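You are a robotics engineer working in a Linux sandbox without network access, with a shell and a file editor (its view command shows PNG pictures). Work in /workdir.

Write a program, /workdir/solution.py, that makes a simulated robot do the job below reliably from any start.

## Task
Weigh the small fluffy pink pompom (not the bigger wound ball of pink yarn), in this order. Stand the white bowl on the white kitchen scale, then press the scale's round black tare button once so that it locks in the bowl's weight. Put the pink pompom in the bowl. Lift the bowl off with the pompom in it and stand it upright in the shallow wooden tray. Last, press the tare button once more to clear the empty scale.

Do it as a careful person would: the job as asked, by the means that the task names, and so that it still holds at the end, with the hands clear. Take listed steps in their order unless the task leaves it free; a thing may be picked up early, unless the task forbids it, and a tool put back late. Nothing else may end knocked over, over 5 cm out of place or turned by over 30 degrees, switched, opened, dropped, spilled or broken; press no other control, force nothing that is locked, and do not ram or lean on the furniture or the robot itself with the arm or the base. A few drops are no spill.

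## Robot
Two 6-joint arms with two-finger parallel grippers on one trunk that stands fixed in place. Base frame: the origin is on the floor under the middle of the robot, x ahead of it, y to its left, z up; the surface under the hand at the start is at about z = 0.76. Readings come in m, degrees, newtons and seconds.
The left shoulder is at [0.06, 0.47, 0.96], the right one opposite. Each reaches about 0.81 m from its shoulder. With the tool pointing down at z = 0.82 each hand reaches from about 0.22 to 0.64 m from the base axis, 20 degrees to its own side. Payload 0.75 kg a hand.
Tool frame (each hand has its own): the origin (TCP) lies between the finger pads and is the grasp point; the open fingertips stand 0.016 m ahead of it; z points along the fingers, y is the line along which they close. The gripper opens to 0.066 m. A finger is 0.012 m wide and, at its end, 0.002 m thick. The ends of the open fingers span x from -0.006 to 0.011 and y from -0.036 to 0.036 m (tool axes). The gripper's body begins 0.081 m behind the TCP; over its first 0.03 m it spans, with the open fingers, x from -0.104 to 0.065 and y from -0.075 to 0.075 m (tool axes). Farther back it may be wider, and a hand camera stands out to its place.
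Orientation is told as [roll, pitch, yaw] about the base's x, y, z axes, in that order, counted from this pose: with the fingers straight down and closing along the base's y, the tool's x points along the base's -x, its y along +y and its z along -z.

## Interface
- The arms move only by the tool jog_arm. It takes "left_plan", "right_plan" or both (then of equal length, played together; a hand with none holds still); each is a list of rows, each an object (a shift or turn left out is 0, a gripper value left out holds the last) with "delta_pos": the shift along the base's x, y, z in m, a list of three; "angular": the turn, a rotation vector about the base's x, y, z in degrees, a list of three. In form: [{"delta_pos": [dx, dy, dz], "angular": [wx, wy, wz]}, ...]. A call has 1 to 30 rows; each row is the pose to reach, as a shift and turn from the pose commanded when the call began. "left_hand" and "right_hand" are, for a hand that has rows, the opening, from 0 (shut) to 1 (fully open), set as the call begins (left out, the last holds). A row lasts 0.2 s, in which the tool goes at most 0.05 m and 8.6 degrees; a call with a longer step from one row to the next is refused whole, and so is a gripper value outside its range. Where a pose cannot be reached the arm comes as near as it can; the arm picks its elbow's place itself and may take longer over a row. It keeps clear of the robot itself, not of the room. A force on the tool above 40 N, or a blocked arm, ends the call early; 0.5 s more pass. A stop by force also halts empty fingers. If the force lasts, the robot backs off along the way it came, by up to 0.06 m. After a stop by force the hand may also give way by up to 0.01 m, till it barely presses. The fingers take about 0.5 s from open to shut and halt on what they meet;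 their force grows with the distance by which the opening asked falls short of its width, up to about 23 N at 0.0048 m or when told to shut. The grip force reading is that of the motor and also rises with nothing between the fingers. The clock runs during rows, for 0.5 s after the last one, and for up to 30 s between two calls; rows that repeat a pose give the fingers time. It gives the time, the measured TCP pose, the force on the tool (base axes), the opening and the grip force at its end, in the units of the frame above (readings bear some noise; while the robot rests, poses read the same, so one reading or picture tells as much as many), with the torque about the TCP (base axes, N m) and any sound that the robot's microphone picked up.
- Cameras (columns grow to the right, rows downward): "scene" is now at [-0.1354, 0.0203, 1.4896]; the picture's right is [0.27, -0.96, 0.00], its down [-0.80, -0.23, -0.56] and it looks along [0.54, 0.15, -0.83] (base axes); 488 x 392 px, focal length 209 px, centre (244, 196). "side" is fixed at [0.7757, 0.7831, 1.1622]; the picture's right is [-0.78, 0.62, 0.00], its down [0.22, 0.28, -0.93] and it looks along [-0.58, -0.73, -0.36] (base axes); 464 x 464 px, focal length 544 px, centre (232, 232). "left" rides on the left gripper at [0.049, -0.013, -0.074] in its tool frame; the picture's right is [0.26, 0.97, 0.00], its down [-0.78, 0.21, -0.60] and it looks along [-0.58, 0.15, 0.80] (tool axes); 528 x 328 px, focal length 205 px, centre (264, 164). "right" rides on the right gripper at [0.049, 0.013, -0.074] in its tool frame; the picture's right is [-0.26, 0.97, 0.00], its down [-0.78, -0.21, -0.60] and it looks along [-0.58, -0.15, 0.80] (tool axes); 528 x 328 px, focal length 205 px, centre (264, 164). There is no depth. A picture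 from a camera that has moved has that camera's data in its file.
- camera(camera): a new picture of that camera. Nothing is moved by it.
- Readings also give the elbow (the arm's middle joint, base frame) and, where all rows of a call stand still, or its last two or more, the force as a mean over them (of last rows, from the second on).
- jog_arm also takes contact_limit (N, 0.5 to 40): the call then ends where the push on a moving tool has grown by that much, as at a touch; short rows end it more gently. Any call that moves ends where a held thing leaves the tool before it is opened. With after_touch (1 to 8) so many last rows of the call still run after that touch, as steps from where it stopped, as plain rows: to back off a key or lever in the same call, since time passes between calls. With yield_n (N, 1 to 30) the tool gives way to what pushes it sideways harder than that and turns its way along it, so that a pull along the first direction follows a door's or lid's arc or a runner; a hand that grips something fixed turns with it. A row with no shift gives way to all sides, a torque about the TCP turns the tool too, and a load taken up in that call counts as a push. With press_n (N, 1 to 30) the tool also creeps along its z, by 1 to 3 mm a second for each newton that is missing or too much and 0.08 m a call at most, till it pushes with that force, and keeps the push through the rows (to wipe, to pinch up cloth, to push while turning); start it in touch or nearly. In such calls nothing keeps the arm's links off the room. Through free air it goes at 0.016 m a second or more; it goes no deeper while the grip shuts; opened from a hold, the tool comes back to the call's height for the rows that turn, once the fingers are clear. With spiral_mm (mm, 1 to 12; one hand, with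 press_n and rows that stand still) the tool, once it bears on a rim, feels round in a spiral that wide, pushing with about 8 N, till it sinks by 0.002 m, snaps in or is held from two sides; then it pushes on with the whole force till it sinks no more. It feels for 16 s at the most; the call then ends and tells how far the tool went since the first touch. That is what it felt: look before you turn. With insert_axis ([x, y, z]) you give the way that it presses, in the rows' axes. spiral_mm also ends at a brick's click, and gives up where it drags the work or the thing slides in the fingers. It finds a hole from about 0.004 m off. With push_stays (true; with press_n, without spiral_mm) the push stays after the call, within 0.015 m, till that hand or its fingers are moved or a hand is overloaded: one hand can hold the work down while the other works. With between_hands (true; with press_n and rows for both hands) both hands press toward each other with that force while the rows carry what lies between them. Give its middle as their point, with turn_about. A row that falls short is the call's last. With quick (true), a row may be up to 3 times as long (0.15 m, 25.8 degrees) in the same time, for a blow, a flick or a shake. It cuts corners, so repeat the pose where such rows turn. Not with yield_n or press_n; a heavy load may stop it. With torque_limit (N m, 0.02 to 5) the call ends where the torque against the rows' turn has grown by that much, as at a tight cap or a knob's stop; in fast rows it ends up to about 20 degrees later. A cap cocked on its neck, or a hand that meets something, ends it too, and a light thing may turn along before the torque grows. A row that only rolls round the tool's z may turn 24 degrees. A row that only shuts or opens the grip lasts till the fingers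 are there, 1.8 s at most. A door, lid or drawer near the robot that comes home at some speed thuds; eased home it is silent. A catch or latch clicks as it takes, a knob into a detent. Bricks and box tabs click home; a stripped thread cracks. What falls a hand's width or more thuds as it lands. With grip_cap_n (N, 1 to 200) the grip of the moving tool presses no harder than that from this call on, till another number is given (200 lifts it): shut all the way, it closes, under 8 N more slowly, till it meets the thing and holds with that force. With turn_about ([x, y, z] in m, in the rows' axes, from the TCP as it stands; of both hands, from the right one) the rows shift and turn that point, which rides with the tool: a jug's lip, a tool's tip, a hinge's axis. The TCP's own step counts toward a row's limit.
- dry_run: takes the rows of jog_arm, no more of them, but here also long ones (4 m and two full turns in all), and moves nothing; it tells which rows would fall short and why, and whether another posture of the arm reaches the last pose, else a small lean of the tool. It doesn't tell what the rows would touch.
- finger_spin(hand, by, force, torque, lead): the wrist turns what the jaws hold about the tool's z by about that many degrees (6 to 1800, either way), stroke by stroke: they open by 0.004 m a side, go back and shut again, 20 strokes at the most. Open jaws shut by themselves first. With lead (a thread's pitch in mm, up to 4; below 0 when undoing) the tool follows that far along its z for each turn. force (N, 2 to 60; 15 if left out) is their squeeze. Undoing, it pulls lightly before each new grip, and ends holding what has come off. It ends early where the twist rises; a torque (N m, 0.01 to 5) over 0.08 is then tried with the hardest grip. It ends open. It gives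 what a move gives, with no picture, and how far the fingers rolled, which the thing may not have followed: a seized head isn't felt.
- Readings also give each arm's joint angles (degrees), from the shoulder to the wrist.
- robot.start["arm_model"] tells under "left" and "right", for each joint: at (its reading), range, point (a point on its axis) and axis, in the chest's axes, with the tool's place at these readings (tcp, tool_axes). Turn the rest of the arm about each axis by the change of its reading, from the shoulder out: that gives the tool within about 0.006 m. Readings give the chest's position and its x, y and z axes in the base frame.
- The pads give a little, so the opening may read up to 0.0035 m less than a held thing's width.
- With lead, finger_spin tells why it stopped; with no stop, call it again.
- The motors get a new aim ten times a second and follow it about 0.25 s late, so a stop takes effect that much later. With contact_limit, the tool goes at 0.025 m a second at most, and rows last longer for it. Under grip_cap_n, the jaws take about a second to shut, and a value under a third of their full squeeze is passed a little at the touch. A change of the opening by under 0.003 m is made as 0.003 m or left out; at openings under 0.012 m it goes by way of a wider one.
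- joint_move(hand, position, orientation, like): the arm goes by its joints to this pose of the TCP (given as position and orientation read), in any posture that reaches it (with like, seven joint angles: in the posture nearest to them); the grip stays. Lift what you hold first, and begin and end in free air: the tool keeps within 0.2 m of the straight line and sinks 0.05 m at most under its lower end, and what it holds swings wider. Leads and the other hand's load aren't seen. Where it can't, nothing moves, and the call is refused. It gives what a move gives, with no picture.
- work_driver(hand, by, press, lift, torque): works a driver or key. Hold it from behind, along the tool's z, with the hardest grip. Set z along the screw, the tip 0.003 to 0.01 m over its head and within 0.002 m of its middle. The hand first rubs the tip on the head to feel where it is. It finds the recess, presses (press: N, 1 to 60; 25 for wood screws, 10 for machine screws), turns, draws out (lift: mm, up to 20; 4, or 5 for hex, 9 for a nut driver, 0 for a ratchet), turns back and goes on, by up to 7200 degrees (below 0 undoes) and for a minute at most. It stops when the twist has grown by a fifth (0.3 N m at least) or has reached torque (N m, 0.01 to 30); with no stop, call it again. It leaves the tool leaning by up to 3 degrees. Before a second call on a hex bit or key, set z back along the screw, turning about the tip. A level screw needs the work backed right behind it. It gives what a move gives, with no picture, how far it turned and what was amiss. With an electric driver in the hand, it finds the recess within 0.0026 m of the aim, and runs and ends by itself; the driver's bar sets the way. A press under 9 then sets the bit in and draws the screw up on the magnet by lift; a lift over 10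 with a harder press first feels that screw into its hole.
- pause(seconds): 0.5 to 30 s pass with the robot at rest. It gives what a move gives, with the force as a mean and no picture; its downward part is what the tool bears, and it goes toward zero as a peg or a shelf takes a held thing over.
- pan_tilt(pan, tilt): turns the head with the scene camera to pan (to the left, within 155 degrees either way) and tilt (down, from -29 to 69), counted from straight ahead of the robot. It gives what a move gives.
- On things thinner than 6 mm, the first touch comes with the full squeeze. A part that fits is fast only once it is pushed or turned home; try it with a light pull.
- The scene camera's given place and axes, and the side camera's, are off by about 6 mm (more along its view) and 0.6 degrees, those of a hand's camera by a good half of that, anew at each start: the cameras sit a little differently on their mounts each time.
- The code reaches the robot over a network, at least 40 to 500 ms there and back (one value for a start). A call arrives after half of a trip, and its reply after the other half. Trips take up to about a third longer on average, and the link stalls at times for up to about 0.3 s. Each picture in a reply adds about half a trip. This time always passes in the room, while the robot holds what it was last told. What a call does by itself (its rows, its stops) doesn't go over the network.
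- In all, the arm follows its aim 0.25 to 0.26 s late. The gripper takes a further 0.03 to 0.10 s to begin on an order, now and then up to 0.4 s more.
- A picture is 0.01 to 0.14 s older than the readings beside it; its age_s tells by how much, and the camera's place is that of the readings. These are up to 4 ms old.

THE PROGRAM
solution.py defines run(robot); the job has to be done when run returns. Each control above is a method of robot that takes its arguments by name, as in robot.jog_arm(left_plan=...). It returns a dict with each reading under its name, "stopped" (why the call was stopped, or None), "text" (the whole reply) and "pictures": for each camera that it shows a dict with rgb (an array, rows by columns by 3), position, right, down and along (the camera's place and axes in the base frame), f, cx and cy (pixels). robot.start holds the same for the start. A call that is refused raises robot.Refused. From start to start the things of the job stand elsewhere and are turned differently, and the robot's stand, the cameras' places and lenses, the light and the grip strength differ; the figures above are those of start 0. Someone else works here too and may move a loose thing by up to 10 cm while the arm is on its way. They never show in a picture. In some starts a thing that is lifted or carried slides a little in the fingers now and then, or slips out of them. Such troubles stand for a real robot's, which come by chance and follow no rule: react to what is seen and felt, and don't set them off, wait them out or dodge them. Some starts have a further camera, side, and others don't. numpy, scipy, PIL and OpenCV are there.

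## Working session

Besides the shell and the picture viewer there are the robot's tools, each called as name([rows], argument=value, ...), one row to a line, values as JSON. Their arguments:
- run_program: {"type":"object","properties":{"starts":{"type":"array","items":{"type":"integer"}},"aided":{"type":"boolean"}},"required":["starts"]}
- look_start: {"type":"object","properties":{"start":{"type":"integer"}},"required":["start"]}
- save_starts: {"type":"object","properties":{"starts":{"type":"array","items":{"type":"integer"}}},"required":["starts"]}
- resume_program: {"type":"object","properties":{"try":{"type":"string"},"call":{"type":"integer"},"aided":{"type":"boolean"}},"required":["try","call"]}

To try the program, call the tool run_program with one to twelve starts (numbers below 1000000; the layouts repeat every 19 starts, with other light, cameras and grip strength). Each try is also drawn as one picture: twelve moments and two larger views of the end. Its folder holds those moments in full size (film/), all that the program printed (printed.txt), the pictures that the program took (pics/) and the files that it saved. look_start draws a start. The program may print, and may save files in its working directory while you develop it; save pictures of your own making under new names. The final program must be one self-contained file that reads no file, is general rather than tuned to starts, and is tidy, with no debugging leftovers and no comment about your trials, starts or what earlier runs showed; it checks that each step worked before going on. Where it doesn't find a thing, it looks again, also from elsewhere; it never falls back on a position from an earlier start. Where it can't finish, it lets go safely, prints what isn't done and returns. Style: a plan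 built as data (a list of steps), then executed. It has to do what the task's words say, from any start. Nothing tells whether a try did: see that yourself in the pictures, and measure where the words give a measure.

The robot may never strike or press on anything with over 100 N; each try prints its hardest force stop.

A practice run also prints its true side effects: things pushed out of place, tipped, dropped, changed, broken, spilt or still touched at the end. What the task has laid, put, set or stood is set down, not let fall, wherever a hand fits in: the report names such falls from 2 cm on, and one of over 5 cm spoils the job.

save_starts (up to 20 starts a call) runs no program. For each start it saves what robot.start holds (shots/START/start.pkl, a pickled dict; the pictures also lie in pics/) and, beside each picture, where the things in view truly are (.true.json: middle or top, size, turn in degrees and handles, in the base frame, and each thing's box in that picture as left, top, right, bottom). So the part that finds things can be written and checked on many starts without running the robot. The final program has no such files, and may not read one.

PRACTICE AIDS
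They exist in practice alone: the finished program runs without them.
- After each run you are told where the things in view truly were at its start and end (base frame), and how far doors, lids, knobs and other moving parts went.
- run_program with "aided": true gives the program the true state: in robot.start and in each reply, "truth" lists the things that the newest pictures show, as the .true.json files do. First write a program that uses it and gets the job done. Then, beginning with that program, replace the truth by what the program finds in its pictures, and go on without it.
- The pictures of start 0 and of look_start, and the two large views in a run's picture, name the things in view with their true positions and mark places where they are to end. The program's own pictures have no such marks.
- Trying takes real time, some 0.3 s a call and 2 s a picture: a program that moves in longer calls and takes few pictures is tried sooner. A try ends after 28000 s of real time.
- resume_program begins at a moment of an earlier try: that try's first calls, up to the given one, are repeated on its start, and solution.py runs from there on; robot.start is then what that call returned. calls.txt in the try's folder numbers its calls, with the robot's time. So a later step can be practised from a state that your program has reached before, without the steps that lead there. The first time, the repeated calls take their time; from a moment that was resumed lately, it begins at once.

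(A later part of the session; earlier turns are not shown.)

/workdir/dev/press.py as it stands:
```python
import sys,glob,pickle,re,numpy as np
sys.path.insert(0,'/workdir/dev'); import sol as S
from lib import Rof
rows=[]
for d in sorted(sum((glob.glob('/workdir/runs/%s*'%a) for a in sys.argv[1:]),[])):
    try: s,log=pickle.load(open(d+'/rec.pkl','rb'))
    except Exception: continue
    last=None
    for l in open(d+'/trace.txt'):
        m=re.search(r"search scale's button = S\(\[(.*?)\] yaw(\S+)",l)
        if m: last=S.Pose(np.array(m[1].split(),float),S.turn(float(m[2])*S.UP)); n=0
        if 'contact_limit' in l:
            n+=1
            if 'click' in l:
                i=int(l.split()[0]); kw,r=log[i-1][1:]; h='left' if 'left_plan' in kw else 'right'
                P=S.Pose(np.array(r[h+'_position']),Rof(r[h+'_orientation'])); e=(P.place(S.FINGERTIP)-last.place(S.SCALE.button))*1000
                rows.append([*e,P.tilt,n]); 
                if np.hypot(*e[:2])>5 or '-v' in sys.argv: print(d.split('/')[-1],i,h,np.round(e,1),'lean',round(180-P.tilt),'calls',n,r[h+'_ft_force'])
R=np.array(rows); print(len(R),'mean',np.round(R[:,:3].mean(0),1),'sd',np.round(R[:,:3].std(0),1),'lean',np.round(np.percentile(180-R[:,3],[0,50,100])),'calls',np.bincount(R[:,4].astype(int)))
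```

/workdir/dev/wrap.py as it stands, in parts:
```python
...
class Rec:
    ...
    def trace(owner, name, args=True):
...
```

run_program(starts=[109,110,111,112,113,114,115,116,117,118,119,120])

```text
start 109: the program ran to its end; ended at 247 s after 162 calls; force stops 0; side effects: none; picture: runs/016_start109/film.png
truly, at the start (base frame, m): cereal bowl middle [0.383, -0.323, 0.794], turned -91.0 degrees; kitchen scale pan top [0.448, 0.0, 0.778], turned -90.0 degrees; kitchen scale tare button middle [0.344, -0.055, 0.779], slid to -0.0 (shut 0.0, open 0.002); pompom middle [0.424, 0.147, 0.78]; bowl top [0.383, -0.323, 0.768], turned -91.0 degrees; wooden tray top [0.322, 0.384, 0.763], turned -89.0 degrees; kitchen scale middle [0.43, 0.0, 0.769], turned -90.0 degrees; pompom tie middle [0.479, 0.147, 0.764]; cream second upper arch middle [0.589, 0.21, 0.781], turned to 168.0 degrees (shut 0.0, open 180.0); cream second lower arch middle [0.589, 0.21, 0.772], turned to 168.0 degrees (shut 0.0, open 180.0); wooden tray middle [0.322, 0.384, 0.775], turned -89.0 degrees; pompom middle [0.659, 0.148, 0.786]; pompom maker half middle [0.672, 0.214, 0.785], turned 1.0 degrees; pompom hanging loop middle [0.675, 0.099, 0.765]; index card middle [0.525, -0.405, 0.761], turned -87.0 degrees; pompom maker middle [0.672, 0.214, 0.768], turned 1.0 degrees
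truly, at the end (base frame, m): cereal bowl middle [0.318, 0.38, 0.798], turned -99.0 degrees; kitchen scale pan top [0.448, 0.0, 0.778], turned -90.0 degrees; kitchen scale tare button middle [0.344, -0.055, 0.779], slid to -0.0 (shut 0.0, open 0.002); pompom middle [0.325, 0.381, 0.793]; bowl top [0.318, 0.38, 0.772], turned -99.0 degrees; wooden tray top [0.322, 0.384, 0.763], turned -89.0 degrees; pompom tie middle [0.32, 0.377, 0.777]; wooden tray middle [0.322, 0.384, 0.775], turned -89.0 degrees; index card middle [0.525, -0.405, 0.761], turned -87.0 degrees; pompom maker half middle [0.55, 0.51, 0.785], turned -78.0 degrees; red first upper arch middle [0.544, 0.505, 0.782], turned to 0.0 degrees (shut 0.0, open 180.0); red first lower arch middle [0.544, 0.505, 0.771], turned to 0.0 degrees (shut 0.0, open 180.0); pompom maker middle [0.55, 0.51, 0.768], turned -78.0 degrees; ink pad middle [0.565, -0.55, 0.768], turned -90.0 degrees; rubber stamp middle [0.63, -0.445, 0.798], turned -84.0 degrees; orange first upper arch middle [0.549, 0.654, 0.781], turned to 0.0 degrees (shut 0.0, open 180.0)
truly, parts that move: kitchen scale tare button slides from 0 (shut) to 2 (open) mm: -0 at the start, -0 to 2 on the way, -0 at the end; cream second upper arch turns from 0 (shut) to 180 (open) degrees: 168 at the start, 168 to 168 on the way, 168 at the end; cream second lower arch turns from 0 (shut) to 180 (open) degrees: 168 at the start, 168 to 168 on the way, 168 at the end; red first upper arch turns from 0 (shut) to 180 (open) degrees: 0 at the start, 0 to 0 on the way, 0 at the end; red first lower arch turns from 0 (shut) to 180 (open) degrees: 0 at the start, 0 to 0 on the way, 0 at the end; orange first upper arch turns from 0 (shut) to 180 (open) degrees: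 0 at the start, 0 to 0 on the way, 0 at the end; yarn winder spindle turns from 0 (shut) to 360 (open) degrees: 0 at the start, 0 to 0 on the way, 0 at the end; yarn winder crank turns from 0 (shut) to 360 (open) degrees: 0 at the start, 0 to 0 on the way, 0 at the end
Done: stand the bowl on the scale.
Done: tare the scale with the bowl on it.
Done: put the pompom in the bowl.
Done: stand the bowl in the tray.
Done: clear the empty scale.

start 110: the program ran to its end; ended at 216 s after 141 calls; force stops 0; side effects: none; picture: runs/016_start110/film.png
truly, at the start (base frame, m): cereal bowl middle [0.365, -0.218, 0.794], turned 18.0 degrees; kitchen scale pan top [0.448, 0.0, 0.778], turned -90.0 degrees; kitchen scale tare button middle [0.344, -0.055, 0.779], slid to -0.0 (shut 0.0, open 0.002); pompom middle [0.424, 0.147, 0.78]; bowl top [0.365, -0.218, 0.768], turned 18.0 degrees; wooden tray top [0.329, 0.376, 0.763], turned -3.0 degrees; pompom tie middle [0.479, 0.147, 0.764]; kitchen scale middle [0.43, 0.0, 0.769], turned -90.0 degrees; wooden tray middle [0.329, 0.376, 0.775], turned -3.0 degrees; cream second upper arch middle [0.589, 0.21, 0.781], turned to 168.0 degrees (shut 0.0, open 180.0); cream second lower arch middle [0.589, 0.21, 0.772], turned to 168.0 degrees (shut 0.0, open 180.0); pompom middle [0.659, 0.148, 0.786]; pompom maker half middle [0.672, 0.214, 0.785], turned 1.0 degrees; pompom hanging loop middle [0.675, 0.099, 0.765]; pompom maker middle [0.672, 0.214, 0.768], turned 1.0 degrees
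truly, at the end (base frame, m): cereal bowl middle [0.33, 0.372, 0.798], turned 13.0 degrees; kitchen scale pan top [0.448, 0.0, 0.778], turned -90.0 degrees; kitchen scale tare button middle [0.344, -0.055, 0.779], slid to -0.0 (shut 0.0, open 0.002); pompom middle [0.336, 0.365, 0.792]; bowl top [0.33, 0.372, 0.772], turned 13.0 degrees; wooden tray top [0.329, 0.376, 0.763], turned -3.0 degrees; pompom tie middle [0.357, 0.368, 0.778]; wooden tray middle [0.329, 0.376, 0.775], turned -3.0 degrees; pompom maker half middle [0.55, 0.51, 0.785], turned -78.0 degrees; red first upper arch middle [0.544, 0.505, 0.782], turned to 0.0 degrees (shut 0.0, open 180.0); index card middle [0.525, -0.405, 0.761], turned -87.0 degrees; red first lower arch middle [0.544, 0.505, 0.771], turned to 0.0 degrees (shut 0.0, open 180.0); ink pad middle [0.565, -0.55, 0.768], turned -90.0 degrees; orange first upper arch middle [0.549, 0.654, 0.781], turned to 0.0 degrees (shut 0.0, open 180.0); rubber stamp middle [0.63, -0.445, 0.798], turned -84.0 degrees; pompom maker half middle [0.565, 0.655, 0.785], turned -98.0 degrees
truly, parts that move: kitchen scale tare button slides from 0 (shut) to 2 (open) mm: -0 at the start, -0 to 2 on the way, -0 at the end; cream second upper arch turns from 0 (shut) to 180 (open) degrees: 168 at the start, 168 to 168 on the way, 168 at the end; cream second lower arch turns from 0 (shut) to 180 (open) degrees: 168 at the start, 168 to 168 on the way, 168 at the end; red first upper arch turns from 0 (shut) to 180 (open) degrees: 0 at the start, 0 to 0 on the way, 0 at the end; red first lower arch turns from 0 (shut) to 180 (open) degrees: 0 at the start, 0 to 0 on the way, 0 at the end; orange first upper arch turns from 0 (shut) to 180 (open) degrees: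 0 at the start, 0 to 0 on the way, 0 at the end; yarn winder spindle turns from 0 (shut) to 360 (open) degrees: 0 at the start, 0 to 0 on the way, 0 at the end; orange first lower arch turns from 0 (shut) to 180 (open) degrees: 0 at the start, 0 to 0 on the way, 0 at the end
Done: stand the bowl on the scale.
Done: tare the scale with the bowl on it.
Done: put the pompom in the bowl.
Done: stand the bowl in the tray.
Done: clear the empty scale.

start 111: the program ran to its end; ended at 196 s after 139 calls; force stops 0; side effects: none; picture: runs/016_start111/film.png
truly, at the start (base frame, m): cereal bowl middle [0.345, -0.24, 0.794], turned 60.0 degrees; kitchen scale pan top [0.448, 0.0, 0.778], turned -90.0 degrees; kitchen scale tare button middle [0.344, -0.055, 0.779], slid to -0.0 (shut 0.0, open 0.002); pompom middle [0.424, 0.147, 0.78]; bowl top [0.345, -0.24, 0.768], turned 60.0 degrees; wooden tray top [0.295, 0.258, 0.763], turned -80.0 degrees; kitchen scale middle [0.43, 0.0, 0.769], turned -90.0 degrees; wooden tray middle [0.295, 0.258, 0.775], turned -80.0 degrees; pompom tie middle [0.479, 0.147, 0.764]; cream second upper arch middle [0.589, 0.21, 0.781], turned to 168.0 degrees (shut 0.0, open 180.0); cream second lower arch middle [0.589, 0.21, 0.772], turned to 168.0 degrees (shut 0.0, open 180.0)
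truly, at the end (base frame, m): cereal bowl middle [0.302, 0.27, 0.798], turned 19.0 degrees; kitchen scale pan top [0.448, 0.0, 0.778], turned -90.0 degrees; kitchen scale tare button middle [0.344, -0.055, 0.779], slid to -0.0 (shut 0.0, open 0.002); pompom middle [0.303, 0.266, 0.792]; bowl top [0.302, 0.27, 0.772], turned 19.0 degrees; wooden tray top [0.295, 0.258, 0.763], turned -80.0 degrees; pompom tie middle [0.319, 0.285, 0.779]; wooden tray middle [0.295, 0.258, 0.775], turned -80.0 degrees; pompom maker half middle [0.55, 0.51, 0.785], turned -78.0 degrees; red first upper arch middle [0.544, 0.505, 0.782], turned to 0.0 degrees (shut 0.0, open 180.0); index card middle [0.525, -0.405, 0.761], turned -87.0 degrees; ink pad middle [0.565, -0.55, 0.768], turned -90.0 degrees; orange first upper arch middle [0.549, 0.654, 0.781], turned to 0.0 degrees (shut 0.0, open 180.0); rubber stamp middle [0.63, -0.445, 0.798], turned -84.0 degrees; pompom maker half middle [0.565, 0.655, 0.785], turned -98.0 degrees; orange first lower arch middle [0.549, 0.654, 0.772], turned to 0.0 degrees (shut 0.0, open 180.0)
truly, parts that move: kitchen scale tare button slides from 0 (shut) to 2 (open) mm: -0 at the start, -0 to 2 on the way, -0 at the end; cream second upper arch turns from 0 (shut) to 180 (open) degrees: 168 at the start, 168 to 168 on the way, 168 at the end; cream second lower arch turns from 0 (shut) to 180 (open) degrees: 168 at the start, 168 to 168 on the way, 168 at the end; red first upper arch turns from 0 (shut) to 180 (open) degrees: 0 at the start, 0 to 0 on the way, 0 at the end; orange first upper arch turns from 0 (shut) to 180 (open) degrees: 0 at the start, 0 to 0 on the way, 0 at the end; orange first lower arch turns from 0 (shut) to 180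 (open) degrees: 0 at the start, 0 to 0 on the way, 0 at the end; yarn winder spindle turns from 0 (shut) to 360 (open) degrees: 0 at the start, 0 to 0 on the way, 0 at the end; cream first upper arch turns from 0 (shut) to 180 (open) degrees: 172 at the start, 172 to 172 on the way, 172 at the end
Done: stand the bowl on the scale.
Done: tare the scale with the bowl on it.
Done: put the pompom in the bowl.
Done: stand the bowl in the tray.
Done: clear the empty scale.

start 112: the program ran to its end; ended at 184 s after 144 calls; force stops 0; side effects: none; picture: runs/016_start112/film.png
truly, at the start (base frame, m): cereal bowl middle [0.371, -0.209, 0.794], turned 13.0 degrees; kitchen scale pan top [0.448, 0.0, 0.778], turned -90.0 degrees; kitchen scale tare button middle [0.344, -0.055, 0.779], slid to -0.0 (shut 0.0, open 0.002); pompom middle [0.424, 0.147, 0.78]; bowl top [0.371, -0.209, 0.768], turned 13.0 degrees; wooden tray top [0.311, 0.34, 0.763], turned -83.0 degrees; kitchen scale middle [0.43, 0.0, 0.769], turned -90.0 degrees; pompom tie middle [0.479, 0.147, 0.764]; wooden tray middle [0.311, 0.34, 0.775], turned -83.0 degrees; index card middle [0.525, -0.405, 0.761], turned -87.0 degrees; cream second upper arch middle [0.589, 0.21, 0.781], turned to 168.0 degrees (shut 0.0, open 180.0); loose yarn middle [0.657, -0.271, 0.773]; cream second lower arch middle [0.589, 0.21, 0.772], turned to 168.0 degrees (shut 0.0, open 180.0); pompom middle [0.659, 0.148, 0.786]; rubber stamp middle [0.63, -0.445, 0.798], turned -84.0 degrees; pompom maker half middle [0.672, 0.214, 0.785], turned 1.0 degrees
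truly, at the end (base frame, m): cereal bowl middle [0.31, 0.34, 0.798], turned -12.0 degrees; kitchen scale pan top [0.448, 0.0, 0.778], turned -90.0 degrees; kitchen scale tare button middle [0.344, -0.055, 0.779], slid to -0.0 (shut 0.0, open 0.002); pompom middle [0.316, 0.331, 0.792]; bowl top [0.31, 0.34, 0.772], turned -12.0 degrees; wooden tray top [0.311, 0.34, 0.763], turned -83.0 degrees; pompom tie middle [0.338, 0.336, 0.78]; wooden tray middle [0.311, 0.34, 0.775], turned -83.0 degrees; pompom maker half middle [0.55, 0.51, 0.785], turned -78.0 degrees; red first upper arch middle [0.544, 0.505, 0.782], turned to 0.0 degrees (shut 0.0, open 180.0); index card middle [0.525, -0.405, 0.761], turned -87.0 degrees; red first lower arch middle [0.544, 0.505, 0.771], turned to 0.0 degrees (shut 0.0, open 180.0); red second upper arch middle [0.556, 0.515, 0.782], turned to -0.0 degrees (shut 0.0, open 180.0); red second lower arch middle [0.556, 0.515, 0.771], turned to -0.0 degrees (shut 0.0, open 180.0); ink pad middle [0.565, -0.55, 0.768], turned -90.0 degrees; rubber stamp middle [0.63, -0.445, 0.798], turned -84.0 degrees
truly, parts that move: kitchen scale tare button slides from 0 (shut) to 2 (open) mm: -0 at the start, -0 to 2 on the way, -0 at the end; cream second upper arch turns from 0 (shut) to 180 (open) degrees: 168 at the start, 168 to 168 on the way, 168 at the end; cream second lower arch turns from 0 (shut) to 180 (open) degrees: 168 at the start, 168 to 168 on the way, 168 at the end; red first upper arch turns from 0 (shut) to 180 (open) degrees: 0 at the start, 0 to 0 on the way, 0 at the end; red first lower arch turns from 0 (shut) to 180 (open) degrees: 0 at the start, 0 to 0 on the way, 0 at the end; orange first upper arch turns from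 0 (shut) to 180 (open) degrees: 0 at the start, 0 to 0 on the way, 0 at the end; yarn winder spindle turns from 0 (shut) to 360 (open) degrees: 0 at the start, 0 to 0 on the way, 0 at the end; red second lower arch turns from 0 (shut) to 180 (open) degrees: -0 at the start, -0 to -0 on the way, -0 at the end
Done: stand the bowl on the scale.
Done: tare the scale with the bowl on it.
Done: put the pompom in the bowl.
Done: stand the bowl in the tray.
Done: clear the empty scale.

start 113: the program ran to its end; ended at 175 s after 138 calls; force stops 0; side effects: none; picture: runs/016_start113/film.png
truly, at the start (base frame, m): cereal bowl middle [0.37, -0.181, 0.794], turned 170.0 degrees; kitchen scale pan top [0.448, 0.05, 0.778], turned -90.0 degrees; kitchen scale tare button middle [0.344, -0.005, 0.779], slid to -0.0 (shut 0.0, open 0.002); pompom middle [0.424, 0.197, 0.78]; bowl top [0.37, -0.181, 0.768], turned 170.0 degrees; wooden tray top [0.327, 0.44, 0.763], turned -68.0 degrees; pompom tie middle [0.479, 0.197, 0.764]; kitchen scale middle [0.43, 0.05, 0.769], turned -90.0 degrees; cream second upper arch middle [0.589, 0.26, 0.781], turned to 168.0 degrees (shut 0.0, open 180.0); cream second lower arch middle [0.589, 0.26, 0.772], turned to 168.0 degrees (shut 0.0, open 180.0); wooden tray middle [0.327, 0.44, 0.775], turned -68.0 degrees; pompom middle [0.659, 0.198, 0.786]; pompom maker half middle [0.672, 0.264, 0.785], turned 1.0 degrees; index card middle [0.525, -0.355, 0.761], turned -87.0 degrees; pompom hanging loop middle [0.675, 0.149, 0.765]; pompom maker middle [0.672, 0.264, 0.768], turned 1.0 degrees
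truly, at the end (base frame, m): cereal bowl middle [0.328, 0.441, 0.798], turned 154.0 degrees; kitchen scale pan top [0.448, 0.05, 0.778], turned -90.0 degrees; kitchen scale tare button middle [0.344, -0.005, 0.779], slid to -0.0 (shut 0.0, open 0.002); pompom middle [0.337, 0.441, 0.792]; bowl top [0.328, 0.441, 0.772], turned 154.0 degrees; wooden tray top [0.327, 0.44, 0.763], turned -68.0 degrees; pompom tie middle [0.352, 0.45, 0.779]; wooden tray middle [0.327, 0.44, 0.775], turned -68.0 degrees; index card middle [0.525, -0.355, 0.761], turned -87.0 degrees; pompom maker half middle [0.55, 0.56, 0.785], turned -78.0 degrees; red first upper arch middle [0.544, 0.555, 0.782], turned to 0.0 degrees (shut 0.0, open 180.0); ink pad middle [0.565, -0.5, 0.768], turned -90.0 degrees; red first lower arch middle [0.544, 0.555, 0.771], turned to 0.0 degrees (shut 0.0, open 180.0); cream second upper arch middle [0.589, 0.26, 0.781], turned to 168.0 degrees (shut 0.0, open 180.0); rubber stamp middle [0.63, -0.395, 0.798], turned -84.0 degrees
truly, parts that move: kitchen scale tare button slides from 0 (shut) to 2 (open) mm: -0 at the start, -0 to 2 on the way, -0 at the end; cream second upper arch turns from 0 (shut) to 180 (open) degrees: 168 at the start, 168 to 168 on the way, 168 at the end; cream second lower arch turns from 0 (shut) to 180 (open) degrees: 168 at the start, 168 to 168 on the way, 168 at the end; red first upper arch turns from 0 (shut) to 180 (open) degrees: 0 at the start, 0 to 0 on the way, 0 at the end; red first lower arch turns from 0 (shut) to 180 (open) degrees: 0 at the start, 0 to 0 on the way, 0 at the end; yarn winder spindle turns from 0 (shut) to 360 (open) degrees: 0 at the start, 0 to 0 on the way, 0 at the end; cream first upper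 arch turns from 0 (shut) to 180 (open) degrees: 172 at the start, 172 to 172 on the way, 172 at the end; cream first lower arch turns from 0 (shut) to 180 (open) degrees: 172 at the start, 172 to 172 on the way, 172 at the end
Done: stand the bowl on the scale.
Done: tare the scale with the bowl on it.
Done: put the pompom in the bowl.
Done: stand the bowl in the tray.
Done: clear the empty scale.

start 114: the program ran to its end; ended at 161 s after 137 calls; force stops 0; side effects: none; picture: runs/016_start114/film.png
truly, at the start (base frame, m): cereal bowl middle [0.302, -0.178, 0.794], turned -94.0 degrees; kitchen scale pan top [0.448, 0.05, 0.778], turned -90.0 degrees; kitchen scale tare button middle [0.344, -0.005, 0.779], slid to -0.0 (shut 0.0, open 0.002); pompom middle [0.424, 0.197, 0.78]; bowl top [0.302, -0.178, 0.768], turned -94.0 degrees; wooden tray top [0.369, 0.368, 0.763], turned 101.0 degrees; pompom tie middle [0.479, 0.197, 0.764]; wooden tray middle [0.369, 0.368, 0.775], turned 101.0 degrees; kitchen scale middle [0.43, 0.05, 0.769], turned -90.0 degrees; cream second upper arch middle [0.589, 0.26, 0.781], turned to 168.0 degrees (shut 0.0, open 180.0); cream second lower arch middle [0.589, 0.26, 0.772], turned to 168.0 degrees (shut 0.0, open 180.0); pompom middle [0.659, 0.198, 0.786]; pompom maker half middle [0.672, 0.264, 0.785], turned 1.0 degrees; index card middle [0.525, -0.355, 0.761], turned -87.0 degrees; pompom maker middle [0.672, 0.264, 0.768], turned 1.0 degrees; pompom hanging loop middle [0.675, 0.149, 0.765]
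truly, at the end (base frame, m): cereal bowl middle [0.366, 0.379, 0.798], turned -118.0 degrees; kitchen scale pan top [0.448, 0.05, 0.778], turned -90.0 degrees; kitchen scale tare button middle [0.344, -0.005, 0.779], slid to -0.0 (shut 0.0, open 0.002); pompom middle [0.374, 0.369, 0.792]; bowl top [0.366, 0.379, 0.772], turned -118.0 degrees; wooden tray top [0.369, 0.368, 0.763], turned 101.0 degrees; pompom tie middle [0.376, 0.399, 0.779]; wooden tray middle [0.369, 0.368, 0.775], turned 101.0 degrees; index card middle [0.525, -0.355, 0.761], turned -87.0 degrees; pompom maker half middle [0.55, 0.56, 0.785], turned -78.0 degrees; red first upper arch middle [0.544, 0.555, 0.782], turned to 0.0 degrees (shut 0.0, open 180.0); red first lower arch middle [0.544, 0.555, 0.771], turned to 0.0 degrees (shut 0.0, open 180.0); red second upper arch middle [0.556, 0.565, 0.782], turned to -0.0 degrees (shut 0.0, open 180.0); ink pad middle [0.565, -0.5, 0.768], turned -90.0 degrees; red second lower arch middle [0.556, 0.565, 0.771], turned to -0.0 degrees (shut 0.0, open 180.0); pompom maker middle [0.55, 0.56, 0.768], turned -78.0 degrees
truly, parts that move: kitchen scale tare button slides from 0 (shut) to 2 (open) mm: -0 at the start, -0 to 2 on the way, -0 at the end; cream second upper arch turns from 0 (shut) to 180 (open) degrees: 168 at the start, 168 to 168 on the way, 168 at the end; cream second lower arch turns from 0 (shut) to 180 (open) degrees: 168 at the start, 168 to 168 on the way, 168 at the end; red first upper arch turns from 0 (shut) to 180 (open) degrees: 0 at the start, 0 to 0 on the way, 0 at the end; red first lower arch turns from 0 (shut) to 180 (open) degrees: 0 at the start, 0 to 0 on the way, 0 at the end; cream first upper arch turns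 from 0 (shut) to 180 (open) degrees: 172 at the start, 172 to 172 on the way, 172 at the end; cream first lower arch turns from 0 (shut) to 180 (open) degrees: 172 at the start, 172 to 172 on the way, 172 at the end; orange first upper arch turns from 0 (shut) to 180 (open) degrees: 0 at the start, 0 to 0 on the way, 0 at the end
Done: stand the bowl on the scale.
Done: tare the scale with the bowl on it.
Done: put the pompom in the bowl.
Done: stand the bowl in the tray.
Done: clear the empty scale.

start 115: the program ran to its end; ended at 197 s after 143 calls; force stops 0; side effects: none; picture: runs/016_start115/film.png
truly, at the start (base frame, m): cereal bowl middle [0.477, -0.179, 0.794], turned -10.0 degrees; kitchen scale pan top [0.448, 0.05, 0.778], turned -90.0 degrees; kitchen scale tare button middle [0.344, -0.005, 0.779], slid to -0.0 (shut 0.0, open 0.002); pompom middle [0.424, 0.197, 0.78]; bowl top [0.477, -0.179, 0.768], turned -10.0 degrees; wooden tray top [0.363, 0.422, 0.763], turned 172.0 degrees; kitchen scale middle [0.43, 0.05, 0.769], turned -90.0 degrees; pompom tie middle [0.479, 0.197, 0.764]; index card middle [0.525, -0.355, 0.761], turned -87.0 degrees; loose yarn middle [0.657, -0.221, 0.773]; wooden tray middle [0.363, 0.422, 0.775], turned 172.0 degrees; cream second upper arch middle [0.589, 0.26, 0.781], turned to 168.0 degrees (shut 0.0, open 180.0)
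truly, at the end (base frame, m): cereal bowl middle [0.364, 0.423, 0.798], turned 23.0 degrees; kitchen scale pan top [0.448, 0.05, 0.778], turned -90.0 degrees; kitchen scale tare button middle [0.344, -0.005, 0.779], slid to -0.0 (shut 0.0, open 0.002); pompom middle [0.371, 0.421, 0.792]; bowl top [0.364, 0.423, 0.772], turned 23.0 degrees; wooden tray top [0.363, 0.422, 0.763], turned 172.0 degrees; pompom tie middle [0.352, 0.451, 0.783]; wooden tray middle [0.363, 0.422, 0.775], turned 172.0 degrees; index card middle [0.525, -0.355, 0.761], turned -87.0 degrees; pompom maker half middle [0.55, 0.56, 0.785], turned -78.0 degrees; red first upper arch middle [0.544, 0.555, 0.782], turned to 0.0 degrees (shut 0.0, open 180.0); ink pad middle [0.565, -0.5, 0.768], turned -90.0 degrees; red first lower arch middle [0.544, 0.555, 0.771], turned to 0.0 degrees (shut 0.0, open 180.0); cream second upper arch middle [0.589, 0.26, 0.781], turned to 168.0 degrees (shut 0.0, open 180.0); rubber stamp middle [0.63, -0.395, 0.798], turned -84.0 degrees; cream second lower arch middle [0.589, 0.26, 0.772], turned to 168.0 degrees (shut 0.0, open 180.0)
truly, parts that move: kitchen scale tare button slides from 0 (shut) to 2 (open) mm: -0 at the start, -0 to 2 on the way, -0 at the end; cream second upper arch turns from 0 (shut) to 180 (open) degrees: 168 at the start, 168 to 168 on the way, 168 at the end; red first upper arch turns from 0 (shut) to 180 (open) degrees: 0 at the start, 0 to 0 on the way, 0 at the end; cream second lower arch turns from 0 (shut) to 180 (open) degrees: 168 at the start, 168 to 168 on the way, 168 at the end; red first lower arch turns from 0 (shut) to 180 (open) degrees: 0 at the start, 0 to 0 on the way, 0 at the end; yarn winder spindle turns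 from 0 (shut) to 360 (open) degrees: 0 at the start, 0 to 0 on the way, 0 at the end; yarn winder crank turns from 0 (shut) to 360 (open) degrees: 0 at the start, 0 to 0 on the way, 0 at the end; red second lower arch turns from 0 (shut) to 180 (open) degrees: -0 at the start, -0 to -0 on the way, -0 at the end
Done: stand the bowl on the scale.
Done: tare the scale with the bowl on it.
Done: put the pompom in the bowl.
Done: stand the bowl in the tray.
Done: clear the empty scale.

start 116: the program ran to its end; ended at 192 s after 150 calls; force stops 0; side effects: none; picture: runs/016_start116/film.png
truly, at the start (base frame, m): cereal bowl middle [0.385, -0.282, 0.794], turned 103.0 degrees; kitchen scale pan top [0.448, 0.0, 0.778], turned -90.0 degrees; kitchen scale tare button middle [0.344, -0.055, 0.779], slid to -0.0 (shut 0.0, open 0.002); pompom middle [0.424, 0.147, 0.78]; bowl top [0.385, -0.282, 0.768], turned 103.0 degrees; wooden tray top [0.343, 0.344, 0.763], turned -84.0 degrees; kitchen scale middle [0.43, 0.0, 0.769], turned -90.0 degrees; pompom tie middle [0.479, 0.147, 0.764]; wooden tray middle [0.343, 0.344, 0.775], turned -84.0 degrees; cream second upper arch middle [0.589, 0.21, 0.781], turned to 168.0 degrees (shut 0.0, open 180.0); cream second lower arch middle [0.589, 0.21, 0.772], turned to 168.0 degrees (shut 0.0, open 180.0); pompom middle [0.659, 0.148, 0.786]; pompom maker half middle [0.672, 0.214, 0.785], turned 1.0 degrees; pompom hanging loop middle [0.675, 0.099, 0.765]
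truly, at the end (base frame, m): cereal bowl middle [0.342, 0.346, 0.798], turned 98.0 degrees; kitchen scale pan top [0.448, 0.0, 0.778], turned -90.0 degrees; kitchen scale tare button middle [0.344, -0.055, 0.779], slid to -0.0 (shut 0.0, open 0.002); pompom middle [0.35, 0.336, 0.792]; bowl top [0.342, 0.346, 0.772], turned 98.0 degrees; wooden tray top [0.343, 0.344, 0.763], turned -84.0 degrees; pompom tie middle [0.367, 0.347, 0.778]; wooden tray middle [0.343, 0.344, 0.775], turned -84.0 degrees; pompom maker half middle [0.55, 0.51, 0.785], turned -78.0 degrees; red first upper arch middle [0.544, 0.505, 0.782], turned to 0.0 degrees (shut 0.0, open 180.0); index card middle [0.525, -0.405, 0.761], turned -87.0 degrees; red first lower arch middle [0.544, 0.505, 0.771], turned to 0.0 degrees (shut 0.0, open 180.0); red second upper arch middle [0.556, 0.515, 0.782], turned to -0.0 degrees (shut 0.0, open 180.0); red second lower arch middle [0.556, 0.515, 0.771], turned to -0.0 degrees (shut 0.0, open 180.0); pompom maker middle [0.55, 0.51, 0.768], turned -78.0 degrees; ink pad middle [0.565, -0.55, 0.768], turned -90.0 degrees
truly, parts that move: kitchen scale tare button slides from 0 (shut) to 2 (open) mm: -0 at the start, -0 to 2 on the way, -0 at the end; cream second upper arch turns from 0 (shut) to 180 (open) degrees: 168 at the start, 168 to 168 on the way, 168 at the end; cream second lower arch turns from 0 (shut) to 180 (open) degrees: 168 at the start, 168 to 168 on the way, 168 at the end; red first upper arch turns from 0 (shut) to 180 (open) degrees: 0 at the start, 0 to 0 on the way, 0 at the end; red second upper arch turns from 0 (shut) to 180 (open) degrees: -0 at the start, -0 to -0 on the way, -0 at the end; red second lower arch turns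 from 0 (shut) to 180 (open) degrees: -0 at the start, -0 to -0 on the way, -0 at the end; red first lower arch turns from 0 (shut) to 180 (open) degrees: 0 at the start, 0 to 0 on the way, 0 at the end; yarn winder spindle turns from 0 (shut) to 360 (open) degrees: 0 at the start, 0 to 0 on the way, 0 at the end
Done: stand the bowl on the scale.
Done: tare the scale with the bowl on it.
Done: put the pompom in the bowl.
Done: stand the bowl in the tray.
Done: clear the empty scale.

start 117: the program ran to its end; ended at 193 s after 152 calls; force stops 0; side effects: none; picture: runs/016_start117/film.png
truly, at the start (base frame, m): cereal bowl middle [0.45, -0.245, 0.794], turned 177.0 degrees; kitchen scale pan top [0.448, 0.0, 0.778], turned -90.0 degrees; kitchen scale tare button middle [0.344, -0.055, 0.779], slid to -0.0 (shut 0.0, open 0.002); pompom middle [0.424, 0.147, 0.78]; bowl top [0.45, -0.245, 0.768], turned 177.0 degrees; wooden tray top [0.434, 0.323, 0.763], turned 155.0 degrees; pompom tie middle [0.479, 0.147, 0.764]; kitchen scale middle [0.43, 0.0, 0.769], turned -90.0 degrees; wooden tray middle [0.434, 0.323, 0.775], turned 155.0 degrees; cream second upper arch middle [0.589, 0.21, 0.781], turned to 168.0 degrees (shut 0.0, open 180.0); index card middle [0.525, -0.405, 0.761], turned -87.0 degrees; cream second lower arch middle [0.589, 0.21, 0.772], turned to 168.0 degrees (shut 0.0, open 180.0); loose yarn middle [0.657, -0.271, 0.773]; pompom middle [0.659, 0.148, 0.786]; pompom maker half middle [0.672, 0.214, 0.785], turned 1.0 degrees; rubber stamp middle [0.63, -0.445, 0.798], turned -84.0 degrees
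truly, at the end (base frame, m): cereal bowl middle [0.42, 0.326, 0.798], turned -160.0 degrees; kitchen scale pan top [0.448, 0.0, 0.778], turned -90.0 degrees; kitchen scale tare button middle [0.344, -0.055, 0.779], slid to -0.0 (shut 0.0, open 0.002); pompom middle [0.432, 0.327, 0.792]; bowl top [0.42, 0.326, 0.772], turned -160.0 degrees; wooden tray top [0.434, 0.323, 0.763], turned 155.0 degrees; pompom tie middle [0.418, 0.354, 0.781]; wooden tray middle [0.434, 0.323, 0.775], turned 155.0 degrees; pompom maker half middle [0.55, 0.51, 0.785], turned -78.0 degrees; red first upper arch middle [0.544, 0.505, 0.782], turned to 0.0 degrees (shut 0.0, open 180.0); index card middle [0.525, -0.405, 0.761], turned -87.0 degrees; red first lower arch middle [0.544, 0.505, 0.771], turned to 0.0 degrees (shut 0.0, open 180.0); red second upper arch middle [0.556, 0.515, 0.782], turned to -0.0 degrees (shut 0.0, open 180.0); red second lower arch middle [0.556, 0.515, 0.771], turned to -0.0 degrees (shut 0.0, open 180.0); pompom maker middle [0.55, 0.51, 0.768], turned -78.0 degrees; ink pad middle [0.565, -0.55, 0.768], turned -90.0 degrees
truly, parts that move: kitchen scale tare button slides from 0 (shut) to 2 (open) mm: -0 at the start, -0 to 2 on the way, -0 at the end; cream second upper arch turns from 0 (shut) to 180 (open) degrees: 168 at the start, 168 to 168 on the way, 168 at the end; cream second lower arch turns from 0 (shut) to 180 (open) degrees: 168 at the start, 168 to 168 on the way, 168 at the end; red first upper arch turns from 0 (shut) to 180 (open) degrees: 0 at the start, 0 to 0 on the way, 0 at the end; red first lower arch turns from 0 (shut) to 180 (open) degrees: 0 at the start, 0 to 0 on the way, 0 at the end; red second upper arch turns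 from 0 (shut) to 180 (open) degrees: -0 at the start, -0 to -0 on the way, -0 at the end; red second lower arch turns from 0 (shut) to 180 (open) degrees: -0 at the start, -0 to -0 on the way, -0 at the end; yarn winder spindle turns from 0 (shut) to 360 (open) degrees: 0 at the start, 0 to 0 on the way, 0 at the end
Done: stand the bowl on the scale.
Done: tare the scale with the bowl on it.
Done: put the pompom in the bowl.
Done: stand the bowl in the tray.
Done: clear the empty scale.

start 118: the program ran to its end; ended at 167 s after 139 calls; force stops 0; side effects: none; picture: runs/016_start118/film.png
truly, at the start (base frame, m): cereal bowl middle [0.389, -0.167, 0.794], turned 104.0 degrees; kitchen scale pan top [0.448, 0.05, 0.778], turned -90.0 degrees; kitchen scale tare button middle [0.344, -0.005, 0.779], slid to -0.0 (shut 0.0, open 0.002); pompom middle [0.424, 0.197, 0.78]; bowl top [0.389, -0.167, 0.768], turned 104.0 degrees; wooden tray top [0.39, 0.425, 0.763], turned 75.0 degrees; pompom tie middle [0.479, 0.197, 0.764]; kitchen scale middle [0.43, 0.05, 0.769], turned -90.0 degrees; wooden tray middle [0.39, 0.425, 0.775], turned 75.0 degrees; cream second upper arch middle [0.589, 0.26, 0.781], turned to 168.0 degrees (shut 0.0, open 180.0); cream second lower arch middle [0.589, 0.26, 0.772], turned to 168.0 degrees (shut 0.0, open 180.0); pompom middle [0.659, 0.198, 0.786]
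truly, at the end (base frame, m): cereal bowl middle [0.396, 0.434, 0.798], turned 94.0 degrees; kitchen scale pan top [0.448, 0.05, 0.778], turned -90.0 degrees; kitchen scale tare button middle [0.344, -0.005, 0.779], slid to -0.0 (shut 0.0, open 0.002); pompom middle [0.396, 0.425, 0.792]; bowl top [0.396, 0.434, 0.772], turned 94.0 degrees; wooden tray top [0.39, 0.425, 0.763], turned 75.0 degrees; pompom tie middle [0.408, 0.448, 0.778]; wooden tray middle [0.39, 0.425, 0.775], turned 75.0 degrees; index card middle [0.525, -0.355, 0.761], turned -87.0 degrees; pompom maker half middle [0.55, 0.56, 0.785], turned -78.0 degrees; red first upper arch middle [0.544, 0.555, 0.782], turned to 0.0 degrees (shut 0.0, open 180.0); red first lower arch middle [0.544, 0.555, 0.771], turned to 0.0 degrees (shut 0.0, open 180.0); red second upper arch middle [0.556, 0.565, 0.782], turned to -0.0 degrees (shut 0.0, open 180.0); ink pad middle [0.565, -0.5, 0.768], turned -90.0 degrees; pompom maker middle [0.55, 0.56, 0.768], turned -78.0 degrees; cream second upper arch middle [0.589, 0.26, 0.781], turned to 168.0 degrees (shut 0.0, open 180.0)
truly, parts that move: kitchen scale tare button slides from 0 (shut) to 2 (open) mm: -0 at the start, -0 to 2 on the way, -0 at the end; cream second upper arch turns from 0 (shut) to 180 (open) degrees: 168 at the start, 168 to 168 on the way, 168 at the end; cream second lower arch turns from 0 (shut) to 180 (open) degrees: 168 at the start, 168 to 168 on the way, 168 at the end; red first upper arch turns from 0 (shut) to 180 (open) degrees: 0 at the start, 0 to 0 on the way, 0 at the end; red first lower arch turns from 0 (shut) to 180 (open) degrees: 0 at the start, 0 to 0 on the way, 0 at the end; yarn winder spindle turns from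 0 (shut) to 360 (open) degrees: 0 at the start, 0 to 0 on the way, 0 at the end; cream first upper arch turns from 0 (shut) to 180 (open) degrees: 172 at the start, 172 to 172 on the way, 172 at the end; orange first upper arch turns from 0 (shut) to 180 (open) degrees: 0 at the start, 0 to 0 on the way, 0 at the end
Done: stand the bowl on the scale.
Done: tare the scale with the bowl on it.
Done: put the pompom in the bowl.
Done: stand the bowl in the tray.
Done: clear the empty scale.

start 119: the program ran to its end; ended at 174 s after 142 calls; force stops 0; side effects: none; picture: runs/016_start119/film.png
truly, at the start (base frame, m): cereal bowl middle [0.311, -0.22, 0.794], turned 98.0 degrees; kitchen scale pan top [0.448, 0.0, 0.778], turned -90.0 degrees; kitchen scale tare button middle [0.344, -0.055, 0.779], slid to -0.0 (shut 0.0, open 0.002); pompom middle [0.424, 0.147, 0.78]; bowl top [0.311, -0.22, 0.768], turned 98.0 degrees; wooden tray top [0.343, 0.36, 0.763], turned 162.0 degrees; kitchen scale middle [0.43, 0.0, 0.769], turned -90.0 degrees; pompom tie middle [0.479, 0.147, 0.764]; wooden tray middle [0.343, 0.36, 0.775], turned 162.0 degrees; index card middle [0.525, -0.405, 0.761], turned -87.0 degrees; cream second upper arch middle [0.589, 0.21, 0.781], turned to 168.0 degrees (shut 0.0, open 180.0)
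truly, at the end (base frame, m): cereal bowl middle [0.34, 0.366, 0.798], turned 110.0 degrees; kitchen scale pan top [0.448, 0.0, 0.778], turned -90.0 degrees; kitchen scale tare button middle [0.344, -0.055, 0.779], slid to -0.0 (shut 0.0, open 0.002); pompom middle [0.359, 0.358, 0.792]; bowl top [0.34, 0.366, 0.772], turned 110.0 degrees; wooden tray top [0.343, 0.36, 0.763], turned 162.0 degrees; pompom tie middle [0.346, 0.383, 0.778]; wooden tray middle [0.343, 0.36, 0.775], turned 162.0 degrees; pompom maker half middle [0.55, 0.51, 0.785], turned -78.0 degrees; index card middle [0.525, -0.405, 0.761], turned -87.0 degrees; red first upper arch middle [0.544, 0.505, 0.782], turned to 0.0 degrees (shut 0.0, open 180.0); red first lower arch middle [0.544, 0.505, 0.771], turned to 0.0 degrees (shut 0.0, open 180.0); red second upper arch middle [0.556, 0.515, 0.782], turned to -0.0 degrees (shut 0.0, open 180.0); red second lower arch middle [0.556, 0.515, 0.771], turned to -0.0 degrees (shut 0.0, open 180.0); pompom maker middle [0.55, 0.51, 0.768], turned -78.0 degrees; ink pad middle [0.565, -0.55, 0.768], turned -90.0 degrees
truly, parts that move: kitchen scale tare button slides from 0 (shut) to 2 (open) mm: -0 at the start, -0 to 2 on the way, -0 at the end; cream second upper arch turns from 0 (shut) to 180 (open) degrees: 168 at the start, 168 to 168 on the way, 168 at the end; red first upper arch turns from 0 (shut) to 180 (open) degrees: 0 at the start, 0 to 0 on the way, 0 at the end; red first lower arch turns from 0 (shut) to 180 (open) degrees: 0 at the start, 0 to 0 on the way, 0 at the end; red second upper arch turns from 0 (shut) to 180 (open) degrees: -0 at the start, -0 to -0 on the way, -0 at the end; red second lower arch turns from 0 (shut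) to 180 (open) degrees: -0 at the start, -0 to -0 on the way, -0 at the end; cream second lower arch turns from 0 (shut) to 180 (open) degrees: 168 at the start, 168 to 168 on the way, 168 at the end; cream first upper arch turns from 0 (shut) to 180 (open) degrees: 172 at the start, 172 to 172 on the way, 172 at the end
Done: stand the bowl on the scale.
Done: tare the scale with the bowl on it.
Done: put the pompom in the bowl.
Done: stand the bowl in the tray.
Done: clear the empty scale.

start 120: the program ran to its end; ended at 215 s after 144 calls; force stops 0; side effects: none; picture: runs/016_start120/film.png
truly, at the start (base frame, m): cereal bowl middle [0.448, -0.243, 0.794], turned 16.0 degrees; kitchen scale pan top [0.448, 0.0, 0.778], turned -90.0 degrees; kitchen scale tare button middle [0.344, -0.055, 0.779], slid to -0.0 (shut 0.0, open 0.002); pompom middle [0.424, 0.147, 0.78]; bowl top [0.448, -0.243, 0.768], turned 16.0 degrees; wooden tray top [0.37, 0.325, 0.763], turned 160.0 degrees; kitchen scale middle [0.43, 0.0, 0.769], turned -90.0 degrees; pompom tie middle [0.479, 0.147, 0.764]; wooden tray middle [0.37, 0.325, 0.775], turned 160.0 degrees
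truly, at the end (base frame, m): cereal bowl middle [0.373, 0.337, 0.798], turned 49.0 degrees; kitchen scale pan top [0.448, 0.0, 0.778], turned -90.0 degrees; kitchen scale tare button middle [0.344, -0.055, 0.779], slid to -0.0 (shut 0.0, open 0.002); pompom middle [0.387, 0.335, 0.791]; bowl top [0.373, 0.337, 0.772], turned 49.0 degrees; wooden tray top [0.37, 0.325, 0.763], turned 160.0 degrees; pompom tie middle [0.369, 0.355, 0.778]; wooden tray middle [0.37, 0.325, 0.775], turned 160.0 degrees; index card middle [0.525, -0.405, 0.761], turned -87.0 degrees; pompom maker half middle [0.55, 0.51, 0.785], turned -78.0 degrees; red first upper arch middle [0.544, 0.505, 0.782], turned to 0.0 degrees (shut 0.0, open 180.0); red first lower arch middle [0.544, 0.505, 0.771], turned to 0.0 degrees (shut 0.0, open 180.0); ink pad middle [0.565, -0.55, 0.768], turned -90.0 degrees; rubber stamp middle [0.63, -0.445, 0.798], turned -84.0 degrees; orange first upper arch middle [0.549, 0.654, 0.781], turned to 0.0 degrees (shut 0.0, open 180.0); cream second upper arch middle [0.589, 0.21, 0.781], turned to 168.0 degrees (shut 0.0, open 180.0)
truly, parts that move: kitchen scale tare button slides from 0 (shut) to 2 (open) mm: -0 at the start, -0 to 2 on the way, -0 at the end; red first upper arch turns from 0 (shut) to 180 (open) degrees: 0 at the start, 0 to 0 on the way, 0 at the end; red first lower arch turns from 0 (shut) to 180 (open) degrees: 0 at the start, 0 to 0 on the way, 0 at the end; orange first upper arch turns from 0 (shut) to 180 (open) degrees: 0 at the start, 0 to 0 on the way, 0 at the end; yarn winder spindle turns from 0 (shut) to 360 (open) degrees: 0 at the start, 0 to 0 on the way, 0 at the end; yarn winder crank turns from 0 (shut) to 360 (open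) degrees: 0 at the start, 0 to 0 on the way, 0 at the end; cream second upper arch turns from 0 (shut) to 180 (open) degrees: 168 at the start, 168 to 168 on the way, 168 at the end; cream second lower arch turns from 0 (shut) to 180 (open) degrees: 168 at the start, 168 to 168 on the way, 168 at the end
Done: stand the bowl on the scale.
Done: tare the scale with the bowl on it.
Done: put the pompom in the bowl.
Done: stand the bowl in the tray.
Done: clear the empty scale.
```

```bash
cd /workdir && cat > dev/audit.py <<'E'
import sys,glob,re,numpy as np
for d in sorted(sum((glob.glob('/workdir/runs/%s*'%a) for a in sys.argv[1:]),[])):
    t=open(d+'/trace.txt').read()
    sc=lambda n:[float(x) for x in re.findall(r"search %s = S\(.*? s(\S+) v"%n,t)]
    w=[float(x) for x in re.findall(r" w (0\.0[012]\d*) [23]\d",t) if float(x)>0.004]
    heard=re.findall(r"heard: (\w+)",t)
    print(d.split('_')[-1],heard,'txt',[int(float(x)*1000) if x!='None' else x for x in re.findall(r"text_width  = (\S+)",t)],
      'min b/p/t/s/pom',[min(sc(n)) for n in ('bowl',"scale's button",'tray','scale','pompom')],'w',min(w),max(w),
      'low',[int(float(x)*1000) for x in re.findall(r"lower \w+ = (\S+)",t)],'None',re.findall(r"(?:search|seat_from) (\w+)[^=\n]*= None",t),'pr',t.count('contact_limit'))
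E
python3 dev/audit.py 015 016; python3 dev/press.py 016
```

```text
start103 ['click', 'click'] txt [48, 28, 49, 28] min b/p/t/s/pom [0.67, 0.9, 0.83, 0.89, 0.8] w 0.0091 0.0101 low [3, 1, 2] None [] pr 4
start104 ['click', 'click'] txt [48, 28, 49, 28] min b/p/t/s/pom [0.83, 0.89, 0.98, 0.94, 0.92] w 0.0095 0.0101 low [5, 1, 1] None [] pr 2
start105 ['click', 'click'] txt [48, 28, 48, 28] min b/p/t/s/pom [0.81, 0.9, 0.86, 0.89, 0.83] w 0.0089 0.0178 low [12, 7, 0, 1] None [] pr 2
start106 ['click', 'click'] txt [47, 28, 49, 28] min b/p/t/s/pom [0.77, 0.78, 0.8, 0.9, 0.84] w 0.0087 0.009 low [5, 1, 2] None [] pr 2
start107 ['click', 'click'] txt [48, 28, 47, 28] min b/p/t/s/pom [0.78, 0.87, 0.88, 0.89, 0.92] w 0.0096 0.0107 low [5, 3, 2] None [] pr 2
start108 ['click', 'click'] txt [48, 29, 49, 28] min b/p/t/s/pom [0.74, 0.77, 0.8, 0.81, 0.76] w 0.0093 0.0102 low [5, 2, 2] None [] pr 3
start109 ['click', 'click'] txt [48, 28, 48, 28] min b/p/t/s/pom [0.69, 0.85, 0.87, 0.92, 0.79] w 0.0092 0.0099 low [6, 1, 2] None [] pr 4
start110 ['click', 'click'] txt [48, 28, 47, 28] min b/p/t/s/pom [0.77, 0.9, 0.83, 0.89, 0.84] w 0.0094 0.0108 low [5, 6, 3] None [] pr 2
start111 ['click', 'click'] txt [48, 28, 49, 28] min b/p/t/s/pom [0.8, 0.92, 0.88, 0.93, 0.84] w 0.0086 0.0097 low [3, 2, 7] None [] pr 2
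start112 ['click', 'click'] txt [47, 28, 48, 28] min b/p/t/s/pom [0.71, 0.78, 0.79, 0.88, 0.81] w 0.0095 0.0097 low [6, 1, 0] None [] pr 2
start113 ['click', 'click'] txt [48, 28, 49, 28] min b/p/t/s/pom [0.83, 0.81, 0.87, 0.89, 0.88] w 0.0086 0.0099 low [4, 3, 0] None [] pr 4
start114 ['click', 'click'] txt [48, 28, 49, 28] min b/p/t/s/pom [0.76, 0.9, 0.89, 0.89, 0.92] w 0.0085 0.0099 low [4, 2, 3] None [] pr 2
start115 ['click', 'click'] txt [48, 28, 49, 28] min b/p/t/s/pom [0.78, 0.69, 0.68, 0.91, 0.83] w 0.0091 0.0101 low [4, 2, 0] None [] pr 5
start116 ['click', 'click'] txt [48, 28, 49, 28] min b/p/t/s/pom [0.67, 0.93, 0.89, 0.91, 0.92] w 0.0097 0.0099 low [4, 2, 2] None [] pr 2
start117 ['click', 'click'] txt [48, 28, 49, 28] min b/p/t/s/pom [0.68, 0.85, 0.8, 0.9, 0.78] w 0.0097 0.0098 low [4, 1, 2] None ['bowl', 'tray'] pr 2
start118 ['click', 'click'] txt [48, 28, 48, 28] min b/p/t/s/pom [0.74, 0.91, 0.91, 0.92, 0.89] w 0.0096 0.0104 low [6, 3, 1] None [] pr 2
start119 ['click', 'click'] txt [47, 28, 48, 28] min b/p/t/s/pom [0.7, 0.91, 0.71, 0.86, 0.87] w 0.0088 0.0175 low [6, 3, 1] None [] pr 2
start120 ['click', 'click'] txt [48, 28, 47, 28] min b/p/t/s/pom [0.8, 0.73, 0.81, 0.88, 0.89] w 0.0096 0.01 low [2, 3, 2] None [] pr 2
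24 mean [-0.2 -0.3 -2.3] sd [1.4 1.7 0.8] lean [ 0.  5. 13.] calls [ 0 20  1  3]
```

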